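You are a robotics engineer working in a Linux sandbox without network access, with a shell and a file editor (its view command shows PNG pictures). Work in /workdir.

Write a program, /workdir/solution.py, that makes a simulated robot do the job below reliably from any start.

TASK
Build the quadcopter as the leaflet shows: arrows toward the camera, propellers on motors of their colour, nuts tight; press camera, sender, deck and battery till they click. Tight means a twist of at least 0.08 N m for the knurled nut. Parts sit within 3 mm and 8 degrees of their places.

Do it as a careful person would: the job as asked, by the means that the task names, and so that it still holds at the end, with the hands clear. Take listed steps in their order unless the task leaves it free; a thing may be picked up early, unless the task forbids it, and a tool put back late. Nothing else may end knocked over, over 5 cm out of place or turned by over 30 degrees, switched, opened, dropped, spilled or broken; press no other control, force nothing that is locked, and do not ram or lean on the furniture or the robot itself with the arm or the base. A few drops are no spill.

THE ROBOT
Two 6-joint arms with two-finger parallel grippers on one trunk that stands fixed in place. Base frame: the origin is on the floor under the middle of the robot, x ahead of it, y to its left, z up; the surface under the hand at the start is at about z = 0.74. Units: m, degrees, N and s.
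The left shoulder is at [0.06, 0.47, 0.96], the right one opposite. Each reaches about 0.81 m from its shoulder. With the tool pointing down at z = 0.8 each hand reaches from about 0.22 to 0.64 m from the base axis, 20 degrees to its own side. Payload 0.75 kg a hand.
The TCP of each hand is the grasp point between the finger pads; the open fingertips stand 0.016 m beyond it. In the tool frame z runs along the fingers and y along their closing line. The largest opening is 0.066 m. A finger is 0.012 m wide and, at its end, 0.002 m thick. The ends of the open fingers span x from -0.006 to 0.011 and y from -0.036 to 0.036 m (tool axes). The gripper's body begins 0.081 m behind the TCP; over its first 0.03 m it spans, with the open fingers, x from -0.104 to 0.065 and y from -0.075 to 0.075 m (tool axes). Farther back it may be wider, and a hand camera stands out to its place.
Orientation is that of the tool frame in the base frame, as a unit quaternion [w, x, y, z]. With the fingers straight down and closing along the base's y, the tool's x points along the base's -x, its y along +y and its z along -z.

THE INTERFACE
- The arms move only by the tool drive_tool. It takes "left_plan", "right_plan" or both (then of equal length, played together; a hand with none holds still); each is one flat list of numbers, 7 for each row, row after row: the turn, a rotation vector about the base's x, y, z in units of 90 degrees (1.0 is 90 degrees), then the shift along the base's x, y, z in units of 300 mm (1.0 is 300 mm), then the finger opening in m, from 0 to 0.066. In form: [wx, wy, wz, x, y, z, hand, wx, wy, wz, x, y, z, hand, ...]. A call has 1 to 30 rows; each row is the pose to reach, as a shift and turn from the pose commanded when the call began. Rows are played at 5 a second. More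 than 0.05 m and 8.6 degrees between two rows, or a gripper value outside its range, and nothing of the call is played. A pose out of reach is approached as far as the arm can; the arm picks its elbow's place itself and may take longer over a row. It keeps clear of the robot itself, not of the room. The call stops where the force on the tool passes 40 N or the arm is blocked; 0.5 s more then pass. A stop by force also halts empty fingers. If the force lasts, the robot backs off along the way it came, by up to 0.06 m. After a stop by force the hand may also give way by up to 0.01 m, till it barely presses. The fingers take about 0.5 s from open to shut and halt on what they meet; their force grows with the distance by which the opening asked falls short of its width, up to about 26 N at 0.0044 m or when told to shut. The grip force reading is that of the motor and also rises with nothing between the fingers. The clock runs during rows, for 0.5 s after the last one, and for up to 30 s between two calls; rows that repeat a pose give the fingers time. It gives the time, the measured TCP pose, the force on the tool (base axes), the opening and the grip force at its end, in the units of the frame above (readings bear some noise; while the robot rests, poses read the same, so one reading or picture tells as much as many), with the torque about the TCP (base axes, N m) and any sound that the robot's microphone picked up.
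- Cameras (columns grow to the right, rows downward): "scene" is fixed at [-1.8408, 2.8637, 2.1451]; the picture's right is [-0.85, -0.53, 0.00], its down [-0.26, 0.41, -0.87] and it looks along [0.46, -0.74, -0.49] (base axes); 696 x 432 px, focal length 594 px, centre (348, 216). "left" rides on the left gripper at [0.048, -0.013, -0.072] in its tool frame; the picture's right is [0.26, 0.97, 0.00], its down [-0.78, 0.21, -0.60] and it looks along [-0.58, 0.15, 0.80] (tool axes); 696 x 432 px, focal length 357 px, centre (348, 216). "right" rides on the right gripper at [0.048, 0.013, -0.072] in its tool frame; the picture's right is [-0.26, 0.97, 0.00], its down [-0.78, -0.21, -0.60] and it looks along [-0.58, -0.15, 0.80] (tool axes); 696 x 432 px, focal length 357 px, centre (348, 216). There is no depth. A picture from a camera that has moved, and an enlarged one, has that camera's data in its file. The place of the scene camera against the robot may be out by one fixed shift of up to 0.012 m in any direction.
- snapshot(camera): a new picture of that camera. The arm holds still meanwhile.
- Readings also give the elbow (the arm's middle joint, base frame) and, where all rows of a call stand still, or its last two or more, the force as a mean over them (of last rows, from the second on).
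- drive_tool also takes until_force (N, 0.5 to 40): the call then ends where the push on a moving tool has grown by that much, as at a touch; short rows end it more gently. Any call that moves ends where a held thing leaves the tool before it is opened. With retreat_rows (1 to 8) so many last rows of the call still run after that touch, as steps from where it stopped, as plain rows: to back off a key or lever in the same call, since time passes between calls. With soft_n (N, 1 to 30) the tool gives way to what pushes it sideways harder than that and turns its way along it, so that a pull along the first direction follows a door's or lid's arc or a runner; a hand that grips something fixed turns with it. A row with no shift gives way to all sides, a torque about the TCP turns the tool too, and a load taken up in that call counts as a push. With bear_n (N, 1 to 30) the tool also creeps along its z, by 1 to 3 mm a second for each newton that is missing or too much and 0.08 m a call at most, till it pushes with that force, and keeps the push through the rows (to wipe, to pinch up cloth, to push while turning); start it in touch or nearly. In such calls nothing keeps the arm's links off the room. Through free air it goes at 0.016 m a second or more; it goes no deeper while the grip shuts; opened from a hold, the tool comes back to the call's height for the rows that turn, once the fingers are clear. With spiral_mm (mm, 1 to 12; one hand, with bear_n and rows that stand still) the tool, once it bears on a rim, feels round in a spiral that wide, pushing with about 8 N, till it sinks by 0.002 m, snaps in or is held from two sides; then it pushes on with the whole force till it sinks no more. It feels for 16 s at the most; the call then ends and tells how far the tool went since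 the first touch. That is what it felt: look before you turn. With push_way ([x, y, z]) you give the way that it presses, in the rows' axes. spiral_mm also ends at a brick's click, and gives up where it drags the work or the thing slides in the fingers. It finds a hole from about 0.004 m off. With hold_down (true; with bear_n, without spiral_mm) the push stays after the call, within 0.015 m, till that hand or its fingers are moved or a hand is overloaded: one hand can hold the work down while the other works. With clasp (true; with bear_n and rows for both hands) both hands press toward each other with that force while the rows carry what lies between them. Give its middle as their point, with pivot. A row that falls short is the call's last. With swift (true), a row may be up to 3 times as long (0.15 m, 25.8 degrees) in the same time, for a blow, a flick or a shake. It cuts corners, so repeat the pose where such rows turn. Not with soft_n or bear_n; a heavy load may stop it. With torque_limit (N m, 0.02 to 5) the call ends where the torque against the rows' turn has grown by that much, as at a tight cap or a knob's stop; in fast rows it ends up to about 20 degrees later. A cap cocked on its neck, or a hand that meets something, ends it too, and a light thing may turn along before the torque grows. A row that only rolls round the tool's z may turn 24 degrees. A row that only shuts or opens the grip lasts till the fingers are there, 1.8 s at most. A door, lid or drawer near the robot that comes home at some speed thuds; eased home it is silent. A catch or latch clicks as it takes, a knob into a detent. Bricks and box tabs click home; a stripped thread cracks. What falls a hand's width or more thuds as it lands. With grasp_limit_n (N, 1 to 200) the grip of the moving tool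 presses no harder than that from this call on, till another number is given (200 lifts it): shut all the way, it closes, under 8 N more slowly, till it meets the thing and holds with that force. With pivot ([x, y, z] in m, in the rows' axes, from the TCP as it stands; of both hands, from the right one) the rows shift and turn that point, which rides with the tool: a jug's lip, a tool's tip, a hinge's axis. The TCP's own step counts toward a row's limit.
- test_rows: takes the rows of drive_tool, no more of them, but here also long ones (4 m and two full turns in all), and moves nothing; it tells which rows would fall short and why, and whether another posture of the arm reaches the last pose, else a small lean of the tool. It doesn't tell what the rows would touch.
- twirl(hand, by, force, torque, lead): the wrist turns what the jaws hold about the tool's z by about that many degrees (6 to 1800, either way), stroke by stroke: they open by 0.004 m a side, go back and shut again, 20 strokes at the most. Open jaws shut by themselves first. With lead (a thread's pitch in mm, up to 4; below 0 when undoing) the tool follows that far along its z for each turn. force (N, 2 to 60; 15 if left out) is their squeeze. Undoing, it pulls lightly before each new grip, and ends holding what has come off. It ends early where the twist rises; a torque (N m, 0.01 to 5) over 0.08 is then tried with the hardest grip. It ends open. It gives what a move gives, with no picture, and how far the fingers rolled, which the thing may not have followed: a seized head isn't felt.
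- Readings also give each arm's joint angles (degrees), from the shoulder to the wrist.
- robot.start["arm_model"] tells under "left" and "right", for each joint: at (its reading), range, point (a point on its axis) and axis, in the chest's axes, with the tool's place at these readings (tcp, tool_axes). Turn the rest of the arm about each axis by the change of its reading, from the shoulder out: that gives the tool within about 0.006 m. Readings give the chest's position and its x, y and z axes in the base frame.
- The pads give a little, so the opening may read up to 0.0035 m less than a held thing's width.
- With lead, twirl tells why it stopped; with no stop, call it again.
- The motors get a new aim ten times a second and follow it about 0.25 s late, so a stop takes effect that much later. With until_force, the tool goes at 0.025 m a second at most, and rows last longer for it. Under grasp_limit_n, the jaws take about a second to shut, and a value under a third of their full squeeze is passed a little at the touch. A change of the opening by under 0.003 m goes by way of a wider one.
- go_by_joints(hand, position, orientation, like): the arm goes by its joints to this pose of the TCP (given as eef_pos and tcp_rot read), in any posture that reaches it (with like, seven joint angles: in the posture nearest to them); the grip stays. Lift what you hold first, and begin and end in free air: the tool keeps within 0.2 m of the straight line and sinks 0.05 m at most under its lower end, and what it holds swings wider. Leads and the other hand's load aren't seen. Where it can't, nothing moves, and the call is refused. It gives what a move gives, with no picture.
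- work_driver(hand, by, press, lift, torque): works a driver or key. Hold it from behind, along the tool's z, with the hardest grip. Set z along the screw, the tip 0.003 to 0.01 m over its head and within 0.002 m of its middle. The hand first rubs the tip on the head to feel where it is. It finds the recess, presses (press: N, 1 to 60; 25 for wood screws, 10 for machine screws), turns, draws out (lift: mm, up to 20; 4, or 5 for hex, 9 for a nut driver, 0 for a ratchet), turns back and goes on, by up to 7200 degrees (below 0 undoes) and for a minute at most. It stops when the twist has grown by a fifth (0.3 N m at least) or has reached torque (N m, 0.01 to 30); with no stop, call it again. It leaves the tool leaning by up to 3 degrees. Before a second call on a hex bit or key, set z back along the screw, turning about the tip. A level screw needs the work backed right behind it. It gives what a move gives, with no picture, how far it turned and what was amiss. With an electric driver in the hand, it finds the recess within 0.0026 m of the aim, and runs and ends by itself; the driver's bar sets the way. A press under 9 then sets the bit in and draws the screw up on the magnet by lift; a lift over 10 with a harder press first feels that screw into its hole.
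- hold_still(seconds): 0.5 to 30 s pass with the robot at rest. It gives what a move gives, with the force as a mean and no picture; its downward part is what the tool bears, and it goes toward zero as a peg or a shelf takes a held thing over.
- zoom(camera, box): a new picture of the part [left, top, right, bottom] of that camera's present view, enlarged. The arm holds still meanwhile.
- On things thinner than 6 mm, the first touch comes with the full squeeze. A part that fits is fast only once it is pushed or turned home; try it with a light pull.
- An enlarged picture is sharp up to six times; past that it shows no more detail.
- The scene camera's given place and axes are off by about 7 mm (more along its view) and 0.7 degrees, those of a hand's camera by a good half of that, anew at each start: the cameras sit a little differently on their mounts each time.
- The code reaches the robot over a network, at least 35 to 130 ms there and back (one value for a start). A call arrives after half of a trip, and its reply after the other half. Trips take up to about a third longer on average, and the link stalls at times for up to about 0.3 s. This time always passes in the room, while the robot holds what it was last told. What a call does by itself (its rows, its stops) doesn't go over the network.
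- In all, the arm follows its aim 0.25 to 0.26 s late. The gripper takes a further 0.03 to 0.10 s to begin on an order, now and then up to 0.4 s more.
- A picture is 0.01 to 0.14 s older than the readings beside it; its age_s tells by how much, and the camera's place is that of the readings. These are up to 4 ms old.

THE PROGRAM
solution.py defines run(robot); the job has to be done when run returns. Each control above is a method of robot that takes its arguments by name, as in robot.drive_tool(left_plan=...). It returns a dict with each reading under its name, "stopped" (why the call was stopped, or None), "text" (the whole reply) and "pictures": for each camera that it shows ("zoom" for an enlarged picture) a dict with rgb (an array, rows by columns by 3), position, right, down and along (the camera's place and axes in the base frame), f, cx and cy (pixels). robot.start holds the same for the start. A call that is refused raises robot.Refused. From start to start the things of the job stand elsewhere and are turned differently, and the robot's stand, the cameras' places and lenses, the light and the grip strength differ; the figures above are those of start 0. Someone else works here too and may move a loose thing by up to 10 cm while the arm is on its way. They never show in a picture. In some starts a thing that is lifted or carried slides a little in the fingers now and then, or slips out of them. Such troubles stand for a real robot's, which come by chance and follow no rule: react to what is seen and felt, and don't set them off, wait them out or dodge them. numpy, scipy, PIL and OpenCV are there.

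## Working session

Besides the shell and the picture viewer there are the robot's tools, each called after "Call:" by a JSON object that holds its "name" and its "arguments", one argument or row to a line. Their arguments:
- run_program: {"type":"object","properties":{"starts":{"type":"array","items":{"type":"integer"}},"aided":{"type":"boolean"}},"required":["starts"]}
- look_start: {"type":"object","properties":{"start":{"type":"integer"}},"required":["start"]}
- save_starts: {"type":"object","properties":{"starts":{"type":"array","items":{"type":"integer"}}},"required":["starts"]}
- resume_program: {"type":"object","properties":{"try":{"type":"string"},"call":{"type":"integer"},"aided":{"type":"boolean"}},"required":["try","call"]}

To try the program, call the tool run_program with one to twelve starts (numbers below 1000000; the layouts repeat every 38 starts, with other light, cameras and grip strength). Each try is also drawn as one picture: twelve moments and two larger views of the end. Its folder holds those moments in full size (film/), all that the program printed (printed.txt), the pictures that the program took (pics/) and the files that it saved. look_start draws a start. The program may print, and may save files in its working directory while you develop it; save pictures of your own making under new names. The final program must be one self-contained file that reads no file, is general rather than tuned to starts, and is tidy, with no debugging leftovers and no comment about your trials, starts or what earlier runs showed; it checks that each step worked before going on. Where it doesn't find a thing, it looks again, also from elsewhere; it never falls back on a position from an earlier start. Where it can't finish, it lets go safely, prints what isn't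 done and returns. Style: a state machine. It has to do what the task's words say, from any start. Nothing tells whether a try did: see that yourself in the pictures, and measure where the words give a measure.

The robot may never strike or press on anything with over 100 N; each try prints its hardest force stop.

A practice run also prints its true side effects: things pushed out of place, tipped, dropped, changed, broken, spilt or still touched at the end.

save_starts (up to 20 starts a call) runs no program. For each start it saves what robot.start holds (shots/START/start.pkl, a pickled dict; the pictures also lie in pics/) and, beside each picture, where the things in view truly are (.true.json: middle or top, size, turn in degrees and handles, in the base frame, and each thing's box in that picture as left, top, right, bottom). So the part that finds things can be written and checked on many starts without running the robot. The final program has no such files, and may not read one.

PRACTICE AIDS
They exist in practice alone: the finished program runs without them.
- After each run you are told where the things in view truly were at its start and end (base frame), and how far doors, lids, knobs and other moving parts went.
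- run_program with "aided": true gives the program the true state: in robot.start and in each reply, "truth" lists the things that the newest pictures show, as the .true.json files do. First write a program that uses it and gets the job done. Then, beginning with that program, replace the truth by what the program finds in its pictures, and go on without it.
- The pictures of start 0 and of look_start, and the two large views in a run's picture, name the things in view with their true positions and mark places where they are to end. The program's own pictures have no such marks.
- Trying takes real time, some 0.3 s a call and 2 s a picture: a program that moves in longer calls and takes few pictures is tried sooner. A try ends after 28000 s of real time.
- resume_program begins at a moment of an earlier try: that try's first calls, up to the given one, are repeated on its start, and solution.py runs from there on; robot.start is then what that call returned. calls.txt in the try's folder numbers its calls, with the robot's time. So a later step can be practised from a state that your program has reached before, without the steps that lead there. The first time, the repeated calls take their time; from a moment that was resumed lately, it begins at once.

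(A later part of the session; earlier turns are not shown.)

```bash
cd /workdir; cat src/d_vision.py src/e_arm.py src/g_calib.py
```

```text
# ---------------------------------------------------------------------------- pictures

WOOD_COLOUR = np.array([196.0, 150.0, 101.0])


def ramp(value, zero, one):
    return np.clip((value - zero) / (one - zero), 0, 1)


def colour_table():
    """How well each of 64 ** 3 white-balanced colours suits each material."""
    level = (np.arange(64, dtype=np.float32) * 4 + 2) / 255
    rgb = np.stack(np.meshgrid(level, level, level, indexing='ij'), -1).reshape(1, -1, 3)
    hue, sat, val = cv2.cvtColor(rgb, cv2.COLOR_RGB2HSV)[0].T

    def tint(low, high, soft, pale):
        off = np.abs(wrapped(hue - (low + high) / 2)) - (high - low) / 2
        return ramp(off, soft, 0) * ramp(sat, pale - 0.12, pale) * ramp(sat * val, 0.03, 0.08)

    plain = np.maximum(ramp(sat, 0.4, 0.25), ramp(val, 0.35, 0.2))
    return np.array([np.ones_like(hue), np.ones_like(hue), np.ones_like(hue),
                     plain * ramp(val, 0.95, 0.6), plain, plain * ramp(val, 0.2, 0.4),
                     tint(-14, 6, 6, 0.4), tint(9, 23, 5, 0.52), tint(44, 62, 6, 0.45),
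                     tint(85, 150, 15, 0.3), tint(205, 238, 10, 0.38), tint(258, 335, 14, 0.3),
                     np.maximum(tint(258, 335, 14, 0.14), tint(330, 364, 6, 0.35) * ramp(val, 0.62, 0.5)),
                     tint(26, 39, 5, 0.33)], np.float32)


SUITS = colour_table()


def suits(material, rgb):
    """How well colours suit a material, from 0 to 1."""
    level = rgb.astype(np.int32) >> 2
    return SUITS[material, level[..., 0] << 12 | level[..., 1] << 6 | level[..., 2]]


def white_balance(pictures):
    """Channel gains that give the table's wood its usual hue."""
    rgb = np.concatenate([p[::4, ::4].reshape(-1, 3) for p in pictures]).astype(np.float32)
    hue, sat, val = cv2.cvtColor(rgb[None] / 255, cv2.COLOR_RGB2HSV)[0].T
    wood = (hue > 20) & (hue < 44) & (sat > 0.3) & (val > 0.35) & (val < 0.97)
    if wood.sum() < 200:
        return np.ones(3)
    gain = np.median(WOOD_COLOUR / rgb[wood].clip(1) * rgb[wood, 1:2], axis=0)
    return gain / gain[1]


class View:
    """A hand camera's picture with that camera's pose (x right, y down, z along the view)."""

    def __init__(self, picture, gain, mount, tool, fingers=None):
        self.f, self.centre = picture['f'], np.array([picture['cx'], picture['cy']]) - 0.5
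        self.rgb = cv2.convertScaleAbs(
            cv2.GaussianBlur(picture['rgb'] * np.float32(gain), (0, 0), 0.7))
        self.size = np.array(self.rgb.shape[1::-1])
        self.mount, self.fingers = mount, fingers
        self.move(tool)

    def move(self, tool):
        self.tool, self.T = tool, tool @ self.mount
        self.eye = self.T[:3, 3]

    def project(self, points):
        local = (np.asarray(points, float) - self.eye) @ self.T[:3, :3]
        depth = np.maximum(local[..., 2], 1e-3)
        return self.centre + self.f * local[..., :2] / depth[..., None], depth

    def rays(self, pixels):
        flat = (np.asarray(pixels, float) - self.centre) / self.f
        return flat @ self.T[:3, :2].T + self.T[:3, 2]

    def on_plane(self, pixels, z):
        rays = self.rays(pixels)
        return self.eye + rays * (z - self.eye[2]) / np.minimum(rays[..., 2:], -1e-3)

    def inside(self, pixels, margin=4):
        return ((pixels > margin) & (pixels < self.size - 1 - margin)).all(-1)

    def clear(self, points):
        """Which points are in the picture and not behind the fingers."""
        pixels, depth = self.project(points)
        free = self.inside(pixels)
        if self.fingers:
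            free[free] = self.fingers.cast(self.tool, self.eye, self.rays(pixels[free]))[0] > depth[free]
        return free

    def at(self, pixels):
        """The colours of the nearest pixels."""
        whole = np.clip(np.rint(pixels), 0, self.size - 1).astype(np.int32)
        return self.rgb.reshape(-1, 3)[whole[..., 1] * self.size[0] + whole[..., 0]]


# ---------------------------------------------------------------------------- fitting shapes

def edge_worth(inner, outer, step, inner_colour, outer_colour):
    """How much a colour step looks like the edge between an inner and an outer material."""
    size = np.sqrt((step ** 2).sum(-1))
    worth = size ** 2 / (size ** 2 + 22.0 ** 2)
    worth = worth * (0.03 + suits(inner, inner_colour)) * (0.1 + 0.9 * suits(outer, outer_colour))
    worth *= 1 - 0.85 * ((inner >= RED) & (outer == ANY)) * suits(inner, outer_colour)
    brighter = ((inner == DARK) & (outer == ANY) | (outer == WHITE) & (inner != WHITE)
                | (inner == DARK) & (outer == GREY))
    darker = (inner == WHITE) & (outer != WHITE) & (outer != ANY)
    rise = step.sum(-1)
    return worth * np.where(brighter & (rise < 0) | darker & (rise > 0), 0.25, 1)


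class Outline:
    """The edges of a shape that a view should show, with the materials on their two sides."""

    def __init__(self, shape, T, view, others=(), most=900):
        self.view = view
        eye = apply(inv(T), view.eye)
        samples, solid = shape.edges(eye)
        facing = np.einsum('nkj,nj->nk', samples[:, 2:], eye - samples[:, 0]).max(1) > 0
        pixels, depth = view.project(apply(T, samples[:, 0]))
        index = np.flatnonzero(facing & view.inside(pixels))
        if len(index):
            share = min(view.f / np.median(depth[index]) / 1.5, 1.6 * most / len(index))
            index = index[(np.arange(len(index)) * share) % 1 < share]
        samples, solid, pixels, depth = samples[index], solid[index], pixels[index], depth[index]
        self.points, self.tangents = samples[:, 0], samples[:, 1]
        normal = self.place(T)[1]
        rays = view.rays(np.concatenate([pixels - 0.6 * normal, pixels + 0.6 * normal]))
        hit, which, material, face = shape.cast(T, view.eye, rays)
        for other, place in others:
            d, _, m, _ = other.cast(place, view.eye, rays)
            nearer = d < hit - 0.05
            hit[nearer], which[nearer], material[nearer] = d[nearer], -2, m[nearer]
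        hit, which, material = hit.reshape(2, -1), which.reshape(2, -1), material.reshape(2, -1)
        face = face.reshape(2, -1, 3)
        slack = 0.3 + 3.0 * depth / view.f
        own = (which == solid) & (np.abs(hit - depth) < 5 + slack)
        hidden = ((which != solid) & (hit < depth - slack)).any(0)
        flush = (material[0] == material[1]) & ((face[0] * face[1]).sum(1) > 0.9)
        keep = own.any(0) & ~hidden & ~flush & view.clear(apply(T, self.points))
        keep &= (material != DARK).any(0)
        self.index, self.solid, self.points = index[keep], solid[keep], self.points[keep]
        self.tangents = np.where(own[0, :, None], self.tangents, -self.tangents)[keep]
        self.inner, self.outer = np.where(own[0], material, material[::-1])[:, keep]
        lit = np.where(own[0], face @ T[2, :3], face[::-1] @ T[2, :3])[:, keep].clip(0)
        faint = (self.inner == self.outer) | (self.inner == METAL) | (self.inner == WHITE)
        contrast = np.where(self.inner == self.outer, np.abs(lit[0] - lit[1]), lit[0])
        self.weight = np.where(faint, 0.35 + 0.65 * contrast, 1.0)

    def place(self, T):
        """Pixels, outward normals and depths of the samples with the shape at T."""
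        pixels, depth = self.view.project(apply(T, self.points))
        along = unit(self.view.project(apply(T, self.points + 0.05 * self.tangents))[0] - pixels)
        return pixels, along[:, ::-1] * [1, -1], depth

    def scores(self, T, shifts, gap=2.0, most=160):
        """The mean edge worth for each shift of the outline in the picture."""
        some = slice(None, None, len(self.points) // most + 1)
        pixels, normal, _ = self.place(T)
        a = self.view.at((pixels - gap * normal)[some, None] + shifts)
        b = self.view.at((pixels + gap * normal)[some, None] + shifts)
        worth = edge_worth(self.inner[some, None], self.outer[some, None], np.float32(b) - a, a, b)
        return self.weight[some] @ worth / (self.weight[some].sum() + 3)

    def measure(self, T, reach):
        """Finds the candidate edges across each sample."""
        self.pixels, self.normal, _ = self.place(T)
        steps = np.arange(-reach - 2, reach + 3)
        line = self.pixels[:, None] + steps[:, None] * self.normal[:, None]
        along = (self.normal[:, ::-1] * [1, -1])[:, None]
        rgb = sum(np.float32(cv2.remap(self.view.rgb, np.float32(line + k * along), None,
                                       cv2.INTER_CUBIC, borderMode=cv2.BORDER_REPLICATE))
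                  for k in (-1, 0, 1)) / 3
        colour = self.view.at(line)
        step = rgb[:, 2:] - rgb[:, :-2]
        size = np.linalg.norm(step, axis=2)
        before, here, after = size[:, :-2], size[:, 1:-1], size[:, 2:]
        peak = (here >= before) & (here > after)
        self.offsets = steps[2:-2] + peak * 0.5 * (after - before) / np.maximum(
            2 * here - before - after, 1e-6)
        self.worth = peak * edge_worth(self.inner[:, None], self.outer[:, None], step[:, 1:-1],
                                       colour[:, :-4], colour[:, 4:])
        self.worth *= np.sqrt(here / (cv2.dilate(here, np.ones((1, 7))) + 1e-6))

    def residuals(self, T, width):
        """Distance to the likeliest edge, its weight and the Jacobian, for each sample."""
        world = apply(T, self.points)
        pixels, depth = self.view.project(world)
        miss = self.offsets - ((pixels - self.pixels) * self.normal).sum(1, keepdims=True)
        likely = self.worth * np.exp(-0.5 * (miss / width) ** 2)
        rows, best = np.arange(len(miss)), likely.argmax(1)
        slant = -((pixels - self.view.centre) * self.normal).sum(1) / self.view.f
        pull = np.c_[self.normal, slant] @ self.view.T[:3, :3].T * (self.view.f / depth)[:, None]
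        jacobian = np.c_[np.radians(np.cross(world - T[:3, 3], pull)), pull]
        return miss[rows, best], likely[rows, best] * self.weight, jacobian


class Fit:
    """A fitted pose, its covariance, the share of the expected edges found, and their number."""

    def __init__(self, T, cov, quality=0.0, support=0.0, outlines=()):
        self.T, self.cov, self.quality, self.support = T, cov, quality, support
        self.outlines = outlines


def refine(shape, T, views, prior, cov, others=(), rounds=((6, 3.0, 1.5), (3, 1.2, 0.8))):
    """Slides a shape (or one for each view) from T onto the edges, under a Gaussian prior."""
    stiffness = np.linalg.inv(cov)
    shapes = shape if isinstance(shape, list) else [shape] * len(views)
    result = Fit(T, cov)
    for reach, wide, narrow in rounds:
        outlines = [Outline(s, T, view, others) for s, view in zip(shapes, views)]
        outlines = [o for o in outlines if len(o.points) > 5]
        if not outlines:
            return Fit(T, cov)
        for outline in outlines:
            outline.measure(T, reach)
        for width in np.geomspace(wide, narrow, 6):
            miss, weight, J = map(np.concatenate, zip(*[o.residuals(T, width) for o in outlines]))
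            trust = weight / width ** 2
            H = J.T @ (J * trust[:, None]) + stiffness
            T = nudged(T, np.linalg.solve(H, J.T @ (trust * miss)
                                          + stiffness @ difference(prior, T)))
        expected = sum(o.weight.sum() for o in outlines)
        result = Fit(T, np.linalg.inv(H), weight.sum() / (expected + 3), weight.sum(), outlines)
    return result


def sweep(shape, guesses, view, cov, reach, others=()):
    """Shifts each guessed pose over the picture by up to reach mm; the best come first."""
    found = []
    for T in guesses:
        outline = Outline(shape, T, view, others, most=250)
        if len(outline.points) < 8:
            continue
        middle = apply(T, outline.points.mean(0))
        pixel, depth = view.project(middle)
        span = reach * view.f / depth
        pitch = max(2.0, span / 12)
        line = np.arange(-np.ceil(span / pitch), np.ceil(span / pitch) + 1) * pitch
        shifts = np.stack(np.meshgrid(line, line), -1).reshape(-1, 2)
        shifts = shifts[np.linalg.norm(shifts, axis=1) <= span + pitch]
        score = outline.scores(T, shifts, gap=0.5 + 0.75 * pitch)
        score *= 1 - 0.1 * (shifts ** 2).sum(1) / (span + pitch) ** 2
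        J = (view.project(middle + np.eye(3))[0] - pixel).T
        move = cov[3:, 3:] @ J.T @ np.linalg.solve(J @ cov[3:, 3:] @ J.T, shifts[score.argmax()])
        found.append((score.max(), shifted(T, move), T))
    return sorted(found, key=lambda item: -item[0])


def locate(shape, guesses, views, cov, reach, others=(), tries=2):
    """The best fit of a shape near any of the guessed poses."""
    best = Fit(guesses[0], cov)
    for _, T, guess in sweep(shape, guesses, views[0], cov, reach, others)[:tries]:
        fit = refine(shape, T, views, guess, cov, others)
        if fit.quality > best.quality:
            best = fit
    return best
# ---------------------------------------------------------------------------- one arm

COMPLIANCE = np.array([0.12, 0.141, 0.107, 0.7, 0.45, 0.7])


class Trouble(Exception):
    """Something didn't go as planned."""


class Arm:
    """Drives one arm by its joints, against their sag, friction and zero offsets."""

    def __init__(self, robot, hand):
        self.robot, self.hand = robot, hand
        self.offsets, self.mount, self.gain = np.zeros(6), nominal_mount(hand), np.ones(3)
        self.bias = np.zeros(6)
        self.opening, self.sounds, self.aim_known = OPEN, '', False
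        self.read(robot.start)
        self.aim = self.q.copy()

    def read(self, reply):
        hand = self.hand
        q = np.array(reply[hand + '_joint angles'])[[0, 1, 3, 4, 5, 6]] * JOINT_SIGN[hand]
        place = forward(hand, q)[:3, 3]
        J = jacobian(hand, q, place)[3:]
        miss = 1e3 * np.array(reply[hand + '_eef_pos']) - place
        self.q = q + J.T @ np.linalg.solve(J @ J.T + 12 * np.eye(3), miss)
        self.width = 1e3 * reply[hand + '_width']
        self.force = np.array(reply[hand + '_contact_force'])
        self.torque = np.array(reply[hand + '_wrist_torque'])
        self.stopped = reply['stopped'] or ''
        self.sounds += str(reply.get('heard') or '')

    @property
    def tool(self):
        return forward(self.hand, self.q + self.offsets)

    def joints_for(self, T):
        return inverse(self.hand, T) - self.offsets

    def reaches(self, T, bend=24.0):
        """Whether a pose, or each of a stack, is within reach with room to spare."""
        q = self.joints_for(T)
        return ((q > JOINT_LOW) & (q < JOINT_HIGH)).all(-1) & (q[..., 2] > bend)

    def aim_for(self, q, step):
        """The aim that brings the joints to q by this step."""
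        sag, band = slack(self.hand, q)
        return q - sag - self.bias + band * np.clip(step / [0.1, 0.15, 0.4, 0.2, 0.2, 0.4], -1, 1)

    def play(self, aims, openings=None, **options):
        """Plays joint aims as rows; False if the call was stopped."""
        openings = [self.opening] * len(aims) if openings is None else openings
        for first in range(0, len(aims), 30):
            start, rows = forward(self.hand, self.aim), []
            for aim, opening in list(zip(aims, openings))[first:first + 30]:
                step = difference(forward(self.hand, aim), start)
                rows += [*step[:3] / 90, *step[3:] / 300, min(opening, OPEN) / 1e3]
                self.aim, self.opening = aim, opening
            self.read(self.robot.drive_tool(**{self.hand + '_plan': [float(v) for v in rows]},
                                            **options))
            if self.stopped:
                self.aim, self.aim_known = self.aim_for(self.q, np.zeros(6)), False
                return False
        return True

    def steps(self, a, b, least=1):
        """Aims from a to b, each within one row's reach of the last."""
        for count in itertools.count(least):
            aims = np.linspace(a, b, count + 1)
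            poses = [forward(self.hand, aim) for aim in aims]
            gaps = np.array([difference(*pair) for pair in zip(poses, poses[1:])]).reshape(-1, 2, 3)
            if (np.linalg.norm(gaps, axis=2) < [8.2, 47]).all() and np.abs(b - a).max() < 20 * count:
                return list(aims[1:])

    def follow(self, poses, pace=40.0, opening=None, free=True):
        """Goes through tool poses at pace mm a row. A free move also teaches the joints' bias."""
        aims, last = [self.aim], self.q
        for q in self.joints_for(np.array(poses)):
            if not (np.abs(q) < 174).all():
                raise Trouble('a pose is out of reach')
            shift = norm(forward(self.hand, q)[:3, 3] - forward(self.hand, last)[:3, 3])
            aims += self.steps(aims[-1], self.aim_for(q, q - last), 1 + int(shift / pace))
            last = q
        if not self.play(aims[1:], None if opening is None else [opening] * len(aims)):
            raise Trouble(self.stopped)
        if free:
            self.bias = self.bias + (0.3 if shift < 30 else 0.1) * np.clip(self.q - last, -0.6, 0.6)

    def line(self, T, pace=40.0, **options):
        start = self.tool
        way = difference(T, start)
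        count = 1 + int(norm(way[3:]) / 25)
        self.follow([nudged(start, way * (k + 1) / count) for k in range(count)], pace, **options)

    def settle(self, T, pace=8.0, **options):
        """Goes straight to a pose and corrects what is left."""
        for _ in range(3):
            self.line(T, pace, **options)
            if not 0.9 < norm(difference(T, self.tool)[3:]) < 5:
                break

    def roll(self, angle, opening, **options):
        """Sets the fingers, then turns the last joint alone to an angle."""
        aims = np.linspace(self.aim, [*self.aim[:5], angle], 2 + int(abs(angle - self.aim[5]) / 23))
        aims = list(aims[int(opening == self.opening):])
        self.play(aims, [opening] * len(aims), **options)

    def twist(self):
        """The torque against a rising last joint."""
        return -self.torque @ self.tool[:3, 2]

    def bearing(self, force, point, slide=(0, 0, 0)):
        """The aim that presses a point straight down from here, while the wrist alone turns it
        by slide[0] degrees and shifts it by slide[1:]."""
        J = jacobian(self.hand, self.q + self.offsets, point)
        wrist = J[2:5, 3:]
        step = np.r_[0, 0, 0, np.linalg.solve(wrist.T @ wrist + 0.03 * np.eye(3), wrist.T @ slide)]
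        push = -force * np.degrees(J[5]) / 1e3 * COMPLIANCE
        return self.aim_for(self.q + step, step + [0, np.sign(force), 0, 0, 0, 0]) + push

    def bear(self, force, point, slide=(0, 0, 0), rows=1):
        if not self.play(self.steps(self.aim, self.bearing(force, point, slide), rows)):
            raise Trouble(self.stopped)

    def jump(self, T):
        """Goes to a pose in free air by the robot's own joint move, which also resets the aim."""
        q = self.joints_for(T)
        self.bias = np.zeros(6)
        aim = self.aim_for(q, q - self.q)
        T = forward(self.hand, aim)
        turned = np.roll(Rotation.from_matrix(T[:3, :3]).as_quat(), 1)
        self.read(self.robot.go_by_joints(hand=self.hand, position=(T[:3, 3] / 1e3).tolist(),
                                          orientation=turned.tolist()))
        self.aim, self.aim_known = aim, not self.stopped

    def look(self):
        reply = self.robot.snapshot(camera=self.hand)
        self.sounds += str(reply.get('heard') or '')
        view = View(reply['pictures'][self.hand], self.gain, self.mount, self.tool,
                    Shape(finger_solids(self.width, 0.8)))
        view.arm, view.q = self, self.q
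        return view

    def grip(self, opening):
        self.play([self.aim], [opening])
# ---------------------------------------------------------------------------- calibration

class Calibration:
    """Finds the joints' zero offsets that make all sightings of the frame agree."""

    STIFFNESS = np.r_[np.tile([1.0, 1, 1, 2.5, 2.5, 2.5], 2) ** -2, np.full(3, 1e-6)]

    def __init__(self, arms):
        self.arms, self.sightings, self.place, self.trusts = arms, [], None, []

    def add(self, view, fit):
        if self.place is None:
            self.place = on_table(fit.T)
        weight = np.linalg.cholesky(np.linalg.inv(4 * fit.cov + spread(0.15, 0.15, 0.35, 0.35))).T
        self.sightings.append((view.arm, view.q, inv(view.tool) @ fit.T, weight))
        for tolerance in (1e3, 1e3, 30, 10, 5, 5):
            self.improve(tolerance)

    def improve(self, tolerance):
        """One robust least-squares step on the offsets and the frame's place."""
        H, self.trusts = np.diag(self.STIFFNESS), []
        pull = -self.STIFFNESS * np.r_[self.arms[0].offsets, self.arms[1].offsets, 0, 0, 0]
        for arm, q, seen, weight in self.sightings:
            T, first = forward(arm.hand, q + arm.offsets) @ seen, 6 * self.arms.index(arm)
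            J = np.zeros((6, 15))
            J[:, first:first + 6] = jacobian(arm.hand, q + arm.offsets, T[:3, 3])
            J[2:5, 12:] = -np.eye(3)
            J, miss = weight @ J, weight @ difference(self.place, T)
            self.trusts.append(1 / (1 + miss @ miss / tolerance ** 2))
            H, pull = H + self.trusts[-1] * J.T @ J, pull + self.trusts[-1] * J.T @ miss
        step = np.linalg.solve(H, pull)
        for arm, change in zip(self.arms, step[:12].reshape(2, 6)):
            arm.offsets = arm.offsets + change
        self.place = nudged(self.place, np.r_[0, 0, step[12:], 0])
```

```bash
cd /workdir; cat src/f_find.py src/h_room.py
```

```text
# ---------------------------------------------------------------------------- finding things

class Blob:
    """A patch of one colour, measured as if it lay flat at height z."""

    def __init__(self, outline, z):
        middle, sides, _ = cv2.minAreaRect(np.float32(outline[:, :2]))
        self.middle = np.r_[middle, z]
        self.length, self.width = max(sides), min(sides)


def morph(image, operation, size):
    return cv2.morphologyEx(image, operation, np.ones((size, size), np.uint8))


def outlines(mask):
    contours = cv2.findContours(np.uint8(mask), cv2.RETR_EXTERNAL, cv2.CHAIN_APPROX_SIMPLE)[0]
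    return [contour[:, 0] for contour in contours]


def ring(inner, outer):
    radius = np.hypot(*np.mgrid[-int(outer):int(outer) + 1, -int(outer):int(outer) + 1])
    return np.uint8((radius >= inner) & (radius <= outer))


def ring_mean(image, inner, outer):
    return cv2.filter2D(np.float32(image), -1, ring(inner, outer) / ring(inner, outer).sum())


def spots(view, material, z):
    """Marks without a colour: a hole in an even grey ring, or a white block by a black lens."""
    half = int(1.4 * (view.eye[2] - z))
    corner = view.eye[:2] - half
    lens = np.array([[view.f, 0, view.centre[0]], [0, view.f, view.centre[1]], [0, 0, 1]])
    plane = lens @ view.T[:3, :3].T @ np.array([[1, 0, -half], [0, 1, -half], [0, 0, z - view.eye[2]]])
    rgb = cv2.warpPerspective(view.rgb, plane, (2 * half,) * 2,
                              flags=cv2.INTER_LINEAR | cv2.WARP_INVERSE_MAP)
    pale = cv2.min(rgb[..., 0], cv2.min(rgb[..., 1], rgb[..., 2]))
    if material == HOLE:
        low, high = cv2.erode(pale, ring(5, 6)), cv2.dilate(pale, ring(5, 6))
        mask = (pale < np.float32(0.8) * low) & (low > np.float32(0.8) * high) & (low > 45)
        mask &= ring_mean(morph(pale, cv2.MORPH_GRADIENT, 3) > 10, 7.8, 8.8) > 0.55
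        mask &= ring_mean(suits(GREY, rgb), 4, 7) > 0.5
    else:
        low = cv2.erode(pale, ring(0, 5))
        mask = (low > np.float32(1.06) * cv2.dilate(low, ring(16, 18))) & (suits(WHITE, rgb) > 0.5)
        mask &= cv2.erode(cv2.blur(rgb[..., 0], (5, 5)), ring(12, 16)) < np.float32(0.42) * low
    return [Blob(outline + corner, z) for outline in outlines(morph(np.uint8(mask), cv2.MORPH_DILATE, 3))]


def blobs(view, material, z, close=5):
    if material in (HOLE, WHITE):
        found = spots(view, material, z)
    else:
        mask = morph(np.uint8(suits(material, view.rgb) > 0.5), cv2.MORPH_OPEN, 2)
        found = [Blob(view.on_plane(outline, z), z)
                 for outline in outlines(morph(mask, cv2.MORPH_CLOSE, close))
                 if cv2.contourArea(outline) > 12]
    return [b for b in found if 180 < b.middle[0] < 850 and abs(b.middle[1]) < 750]


def marks(kind, views):
    """The points where the sight lines to a kind's colour patches meet, likeliest first."""
    z = TABLE + 8 + kind.mark[2]
    lines = [(i, view.eye, b.middle) for i, view in enumerate(views)
             for b in blobs(view, kind.colour, z) if kind.sizes[0] < b.length < kind.sizes[1]
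             and unit(view.eye - b.middle)[2] > 0.55]
    if not lines:
        return
    source, eyes, middles = map(np.array, zip(*lines))
    levels = TABLE + np.arange(2.0, 70, 2)
    points = eyes + (middles - eyes) * ((levels[:, None] - eyes[:, 2]) / (z - eyes[:, 2]))[..., None]
    radius = 2.5 + 0.1 * kind.sizes[1]
    votes = np.outer(0.2 - np.abs(levels - z) / 500, np.ones(len(lines)))
    for level, vote in zip(points, votes):
        a, b = cKDTree(level).query_pairs(radius, output_type='ndarray').T
        worth = (1 - np.linalg.norm(level[a] - level[b], axis=1) / radius) * (source[a] != source[b])
        np.add.at(vote, np.r_[a, b], np.r_[worth, worth])
    while votes.any():
        level, line = np.unravel_index(votes.argmax(), votes.shape)
        members = np.linalg.norm(points[level] - points[level, line], axis=1) < radius
        votes[:, members] = 0
        yield np.median(points[level, members], axis=0)


def best_views(views, point, radius, count):
    """The views that show the surroundings of a point best. Straight from above, things glare."""
    around = point + radius * np.array([(0, 0, 0), *[(0.6 * i, 0.6 * j, 0) for i, j in CORNERS]])
    worth = [view.clear(around).mean() ** 2 * (1 - 2 * abs(unit(view.eye - point)[2] - 0.9))
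             for view in views]
    return [views[i] for i in np.argsort(worth)[::-1][:count] if worth[i] > 0.1]


def agreement(shape, poses, views):
    """For each of some poses that fill the same room, how many pixels have the right colour."""
    total = np.zeros(len(poses))
    for view in views:
        pixels = view.project(apply(poses[0], shape.corners))[0]
        grid = np.stack(np.meshgrid(*np.linspace(pixels.min(0), pixels.max(0), 50).T), -1)
        grid = grid[view.clear(view.on_plane(grid, poses[0][2, 3]))]
        materials = np.array([shape.cast(T, view.eye, view.rays(grid))[2] for T in poses])
        telling = (materials > METAL).all(0)
        total += suits(materials[:, telling], view.at(grid[telling])).sum(1)
    return total


def fit_part(kind, point, views):
    """The best fit of a part, lying in any way, whose mark is at this point."""
    views = best_views(views, point, kind.shape.radius, 8)
    best, cov = Fit(pose(point), None), spread(kind.lean, 10, 4, 4)
    for rest in kind.rests if views else ():
        upright = rest[2, 2] > 0.5
        turns = [rz(yaw) @ rest for yaw in range(0, (kind.period or 1) if upright else 360, 12)]
        guesses = [pose(point - R @ kind.mark - 9 * UP * (kind.colour == WHITE), R) for R in turns]
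        for _, T, guess in sweep(kind.shape, guesses, views[0], cov, 5)[:2 + 2 * upright]:
            fit = refine(kind.shape, T, views[:4], guess, cov, rounds=((9, 5, 2), (4, 2, 1.2)))
            if fit.quality > best.quality + 0.03 * (not upright and tilt_of(best.T) < 45):
                best = fit
    if kind.twins and best.quality:
        poses = [best.T @ pose(R=rz(yaw)) for yaw in (0, *kind.twins)]
        best.T = poses[agreement(kind.shape, poses, views).argmax()]
    return best


def fit_points(view, T, points, pixels, cov):
    """The pose near T that puts points of a shape on their pixels, and its misfit."""
    prior, stiffness = T, np.linalg.inv(cov)
    for _ in range(4):
        here = view.project(apply(T, points))[0].ravel()
        J = np.array([view.project(apply(nudged(T, 0.01 * step), points))[0].ravel() - here
                      for step in np.eye(6)]).T / 0.01 / 1.5
        miss, back = (np.ravel(pixels) - here) / 1.5, difference(prior, T)
        T = nudged(T, np.linalg.solve(J.T @ J + stiffness, J.T @ miss + stiffness @ back))
    return T, miss @ miss + back @ stiffness @ back


def find_frame(view, cov, known=None, riders=()):
    """The frame's fit and kind, from its motors. Its front is where the orange cradle is, or,
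    under the shapes that ride on it, about where it was known to be."""
    motors = [(b.middle, colour) for colour in (BLUE, GREEN)
              for b in blobs(view, colour, TABLE + MOTOR_TOP - 1)
              if 20 < b.width < 45 and (b.length < 1.45 * b.width or riders and 115 < b.length < 145)]
    cradles = [b.middle for b in blobs(view, ORANGE, TABLE + 15, 9) if 12 < b.length < 45]
    marks = np.array([(x, y, MOTOR_TOP - 1) for x, y in MOTORS] + [(0, -64, 15)])
    guesses = {}
    for (a, _), (b, _) in itertools.combinations(motors, 2):
        for i, j in itertools.permutations(range(4), 2):
            if abs(norm(b - a) / norm(marks[j] - marks[i]) - 1) > 0.2:
                continue
            R = swing(marks[j] - marks[i], b - a)
            T = pose((a + b - R @ (marks[i] + marks[j])) / 2, R)
            places = apply(T, marks)
            match = tuple((k, n) for k in range(4) for n, (p, _) in enumerate(motors)
                          if norm(p - places[k]) < 28)
            swapped = {motors[n][1] != MOTOR_COLOURS[k] for k, n in match}
            fronted = R[:, 0] @ known[:3, 0] > 0 if riders else any(
                norm(cradle - places[4]) < 25 for cradle in cradles)
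            if len(swapped) == 1 and fronted:
                pixels = view.project([motors[n][0] for _, n in match])[0]
                T, misfit = fit_points(view, T, marks[[k for k, _ in match]], pixels, cov)
                guesses[match] = misfit - 30 * len(match), T, FRAMES[swapped.pop()]
    best = Fit(np.eye(4), cov), None
    for _, T, kind in sorted(guesses.values(), key=lambda guess: guess[0])[:2 + 2 * bool(riders)]:
        fit = refine(kind.shape, T, [view], T, cov, [(shape, T @ seat) for shape, seat in riders],
                     rounds=((10, 6, 3), (6, 3, 1.5), (3, 1.2, 0.8)))
        if fit.quality > best[0].quality:
            best = fit, kind
    return best


def find_mount(hand, picture):
    """The camera's true pose in the tool frame, from the outline of the open fingers."""
    fingers = Shape(finger_solids(OPEN, 0, 40, True) + finger_solids(OPEN, -0.01))
    view = View(picture, white_balance([picture['rgb']]), nominal_mount(hand), pose())
    cov = spread(0.3, 0.3, 4, 4)
    guess = sweep(fingers, [pose(view.T[:3, 2] * d) for d in (-6, 0, 6)], view, cov, 10)[0][1]
    fit = refine(fingers, guess, [view], pose(), cov,
                 rounds=((14, 7, 3), (6, 3, 1.5), (3, 1.2, 0.8)))
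    return inv(fit.T) @ view.T
# ---------------------------------------------------------------------------- the table

MAP_CORNER, MAP_SIZE, COARSE = np.array([100.0, -760.0]), np.array([760, 1520]), 4


def coarse_cells():
    cells = np.stack(np.meshgrid(*map(np.arange, MAP_SIZE // COARSE), indexing='ij'), -1)
    return np.dstack([MAP_CORNER + COARSE * (cells + 0.5), np.full(cells.shape[:2], TABLE)])


def table_survey(views):
    """For each cell of the table, the share of its views that show wood, and a step along x."""
    points = coarse_cells()
    seen, wood, step = np.zeros((3, *points.shape[:2]), np.float32)
    for view in views:
        free = view.clear(points) & (unit(view.eye - points)[..., 2] > 0.5)
        here, nearer, farther = (view.at(view.project(points[free] + [x, 0, 0])[0])
                                 for x in (0, -3, 3))
        seen[free] += 1
        wood[free] += suits(WOOD, here)
        step[free] += suits(WOOD, farther) * ramp(
            np.linalg.norm(np.float32(farther) - nearer, axis=1), 8, 25)
    return np.where(seen, wood / seen.clip(1), 0.5), step / seen.clip(1)


def find_trays(views, wood_share):
    """The poses of the left and the right tray, as rectangles of grey within wood."""
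    cells = COARSE * np.stack(np.meshgrid(*[np.arange(-54, 55)] * 2, indexing='ij'), -1)
    best, best_yaw = np.zeros((2, *wood_share.shape))
    for yaw in np.arange(-180, 0, 2.0):
        beyond = (np.abs(cells @ rz(yaw)[:2, :2]) - TRAY).max(-1)
        border = np.float32(np.sign(beyond) * (np.abs(beyond) < 20))
        score = cv2.filter2D(wood_share - 0.5, -1, border / np.abs(border).sum(),
                             borderType=cv2.BORDER_CONSTANT)
        best_yaw[score > best] = yaw
        best = np.maximum(best, score)
    trays, cov = [], spread(0.05, 3, 6, 0.3)
    for _ in HANDS:
        i, j = np.unravel_index(best.argmax(), best.shape)
        best[:, max(0, j - 60):j + 60] = 0
        T = pose([*MAP_CORNER + COARSE * np.array([i + 0.5, j + 0.5]), TABLE], rz(best_yaw[i, j]))
        near = sorted(views, key=lambda view: -view.inside(
            view.project(apply(T, RIM.corners))[0]).mean())
        trays.append(refine(TRAY_OUTLINE, T, near[:4], T, cov).T)
    return sorted(trays, key=lambda T: -T[1, 3])


def find_table_edge(step_share, trays):
    """The table's near edge as x at y = 0 and its slope. It is at least as near as the trays."""
    limit = min(apply(T, RIM.corners)[:, 0].min() for T in trays)
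    y = np.arange(-500, 500, COARSE)
    best = 0.35, limit, 0.0
    for x, slope in itertools.product(np.arange(limit - 150, limit, 2), np.arange(-0.1, 0.1, 0.005)):
        i, j = ((np.c_[x + slope * y, y] - MAP_CORNER) // COARSE).astype(int).clip(0).T
        best = max(best, (step_share[i, j].mean(), x, slope))
    return best[1:]


class Thing:
    """A part, the frame or a tray, where it was last seen. A mounted part rides on the frame."""

    def __init__(self, shape, T, kind=None):
        self.shape, self.T, self.kind, self.seat = shape, T, kind, None

    @property
    def middle(self):
        return apply(self.T, self.shape.middle)

    def distance(self, point):
        local = apply(inv(self.T), [point])
        if norm(local - self.shape.middle) > self.shape.radius + 20:
            return np.inf
        return min(solid.distance(local)[0] for solid in self.shape.solids)


class Heights:
    """A map of how high things stand above the table, one cell to a millimetre."""

    def __init__(self, ground, things=()):
        self.cells, self.grown = ground.copy(), {}
        for thing in things:
            for solid in thing.shape.solids:
                corners = apply(thing.T, solid.corners)
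                outline = np.int32(corners[:, :2] - MAP_CORNER).clip(0, MAP_SIZE - 1)
                (x0, y0), (x1, y1) = outline.min(0), outline.max(0) + 1
                patch = np.zeros((x1 - x0, y1 - y0), np.uint8)
                cv2.fillConvexPoly(patch, cv2.convexHull(np.int32(outline[:, ::-1] - [y0, x0])),
                                   float(corners[:, 2].max() - TABLE))
                self.cells[x0:x1, y0:y1] = np.maximum(self.cells[x0:x1, y0:y1], patch)

    def under(self, points, margin=0):
        """The z of the highest thing within a margin round each point."""
        if margin not in self.grown:
            disc = cv2.getStructuringElement(cv2.MORPH_ELLIPSE, (2 * margin + 1,) * 2)
            self.grown[margin] = cv2.dilate(self.cells, disc)
        return TABLE + on_map(self.grown[margin], points)

    def clearance(self, points, margin):
        return (points[..., 2] - self.under(points, margin)).min(-1)


def on_map(cells, points):
    index = (points[..., :2] - MAP_CORNER).astype(np.int32).clip(0, MAP_SIZE - 1)
    return cells[index[..., 0], index[..., 1]]


class Room:
    """The table and what stands on it. Until it is surveyed, it is taken to be crowded."""

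    def __init__(self):
        self.frame, self.trays, self.parts = None, [], []
        x = coarse_cells()[..., 0]
        self.set_ground(np.maximum(75, 1.6 * (x - 570)), x < 0)

    def set_ground(self, heights, bare):
        """Takes the coarse maps of things that aren't of the kit, and of the bare table."""
        x, y, _ = coarse_cells().transpose(2, 0, 1)
        robot = np.maximum(98 * (x < 200), 255 * (np.hypot(x - 60, np.abs(y) - 470) < 100))
        self.ground, self.bare = (
            np.uint8(cells).repeat(COARSE, 0).repeat(COARSE, 1)
            for cells in (np.maximum(heights, robot).clip(0, 255), bare))

    def survey(self, views):
        """Maps the trays, the table's edge and other things: the wide one is the leaning leaflet."""
        wood, step = table_survey(views)
        left, right = find_trays(views, wood)
        self.trays = [Thing(RIM, left), Thing(RIM, right), Thing(ELECTRONICS_RESTS, left)]
        cells = coarse_cells()
        edge, slope = find_table_edge(step, (left, right))
        table = cells[..., 0] > edge + slope * cells[..., 1]
        kit = Heights(0 * self.ground, self.trays + [self.frame]).under(cells, 4) > TABLE
        others = morph(morph(np.uint8((wood < 0.4) & table & ~kit), cv2.MORPH_CLOSE, 2),
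                       cv2.MORPH_OPEN, 17)
        count, labels, boxes, _ = cv2.connectedComponentsWithStats(others)
        heights = np.zeros(wood.shape)
        for label in range(1, count):
            region = morph(np.uint8(labels == label), cv2.MORPH_DILATE, 5) & (wood < 0.4) & ~kit
            if boxes[label, cv2.CC_STAT_WIDTH] * COARSE > 360:
                heights += 1.5 * COARSE * np.maximum.accumulate(region, axis=0).cumsum(0)
            else:
                heights += 76 * region
        self.set_ground(heights, table & (heights == 0) & (np.abs(cells[..., 1]) < 600))

    def things(self):
        return self.trays + self.parts + [self.frame] * (self.frame is not None)

    def assembly(self):
        return [self.frame] + [part for part in self.parts if part.seat is not None]

    def loose(self, kind=None):
        return [part for part in self.parts if part.seat is None and kind in (None, part.kind)]

    def with_riders(self, thing):
        return self.assembly() if thing is self.frame else [thing]

    def points_of(self, thing):
        """Points on a thing and on what rides on it, in its own axes."""
        return np.concatenate([apply(inv(thing.T) @ rider.T, rider.shape.points)
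                               for rider in self.with_riders(thing)])

    def put(self, thing, T):
        thing.T = T
        for rider in self.with_riders(thing)[1:]:
            rider.T = T @ rider.seat

    def around(self, thing):
        """The shapes and poses of what may hide a thing."""
        return [(other.shape, other.T) for other in self.things() if other is not thing
                and norm(other.middle - thing.middle) < other.shape.radius + thing.shape.radius + 30]

    def floor(self, points):
        """The z of the table or of a tray's floor under each point."""
        inside = [(np.abs(apply(inv(tray.T), points)[..., :2]) < TRAY).all(-1) for tray in self.trays]
        return TABLE + 4.0 * np.any(inside, axis=0)

    def expected(self, thing, reach):
        """The pose at which to look for a thing and its covariance. Low things stand on the floor."""
        if thing is self.frame:
            return on_table(thing.T), spread(0.3, 0.5 + reach / 3, reach, 0.8)
        lift = apply(thing.T, thing.shape.corners)[:, 2].min() - self.floor(thing.middle)
        if lift < 3.5 and thing.kind.lean < 1:
            return raised(thing.T, -0.3 - lift), spread(0.4, 8, 10, 0.25)
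        return thing.T, spread(thing.kind.lean + 0.3, 8, 10, 2)

    def see_trays(self, view):
        """Corrects the places of the trays, which slide easily."""
        for tray in self.trays[:2]:
            fit = refine(TRAY_OUTLINE, tray.T, [view], tray.T, spread(0.02, 0.5, 2, 0.1),
                         self.around(tray), rounds=((12, 6, 2), (3, 1.2, 0.8)))
            if fit.quality > 0.4 and fit.support > 60:
                tray.T = on_table(fit.T)
        self.trays[2].T = self.trays[0].T

    def heights(self, without=()):
        return Heights(self.ground, [thing for thing in self.things() if thing not in without])

    def missing(self, kind):
        return KIT[kind] - sum(part.kind is kind for part in self.parts)

    def find_parts(self, views):
        """Adds the parts of the kit that these views show and that aren't known yet."""
        for kind in filter(self.missing, KIT):
            found, heights, tries = {}, self.heights(), 20
            for point in marks(kind, views):
                sure = [thing for thing, quality in found.items() if quality > kind.quality + 0.15]
                if len(sure) >= self.missing(kind) or not tries:
                    break
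                known = self.parts + [self.frame] + sure
                if not on_map(self.bare, point) or any(t.distance(point) < 3 for t in known):
                    continue
                fit, tries = fit_part(kind, point, views), tries - 1
                thing, corners = Thing(kind.shape, fit.T, kind), apply(fit.T, kind.shape.corners)
                rests = TABLE - 10 < corners[:, 2].min() < heights.under(corners, 8).max() + 17
                same = [t for t in found if norm((t.middle - thing.middle)[:2]) < 9.5]
                if rests and all(t.distance(thing.middle) > 2 for t in known) and all(
                        found[t] < fit.quality for t in same):
                    found = {t: quality for t, quality in found.items() if t not in same}
                    found[thing] = fit.quality
            best = sorted(found, key=found.get, reverse=True)
            for thing in best[:self.missing(kind)]:
                if found[thing] > kind.quality:
                    sunk = self.floor(thing.middle) - apply(thing.T, kind.shape.corners)[:, 2].min()
                    thing.T = raised(thing.T, max(sunk, 0))
                    self.parts.append(thing)
```

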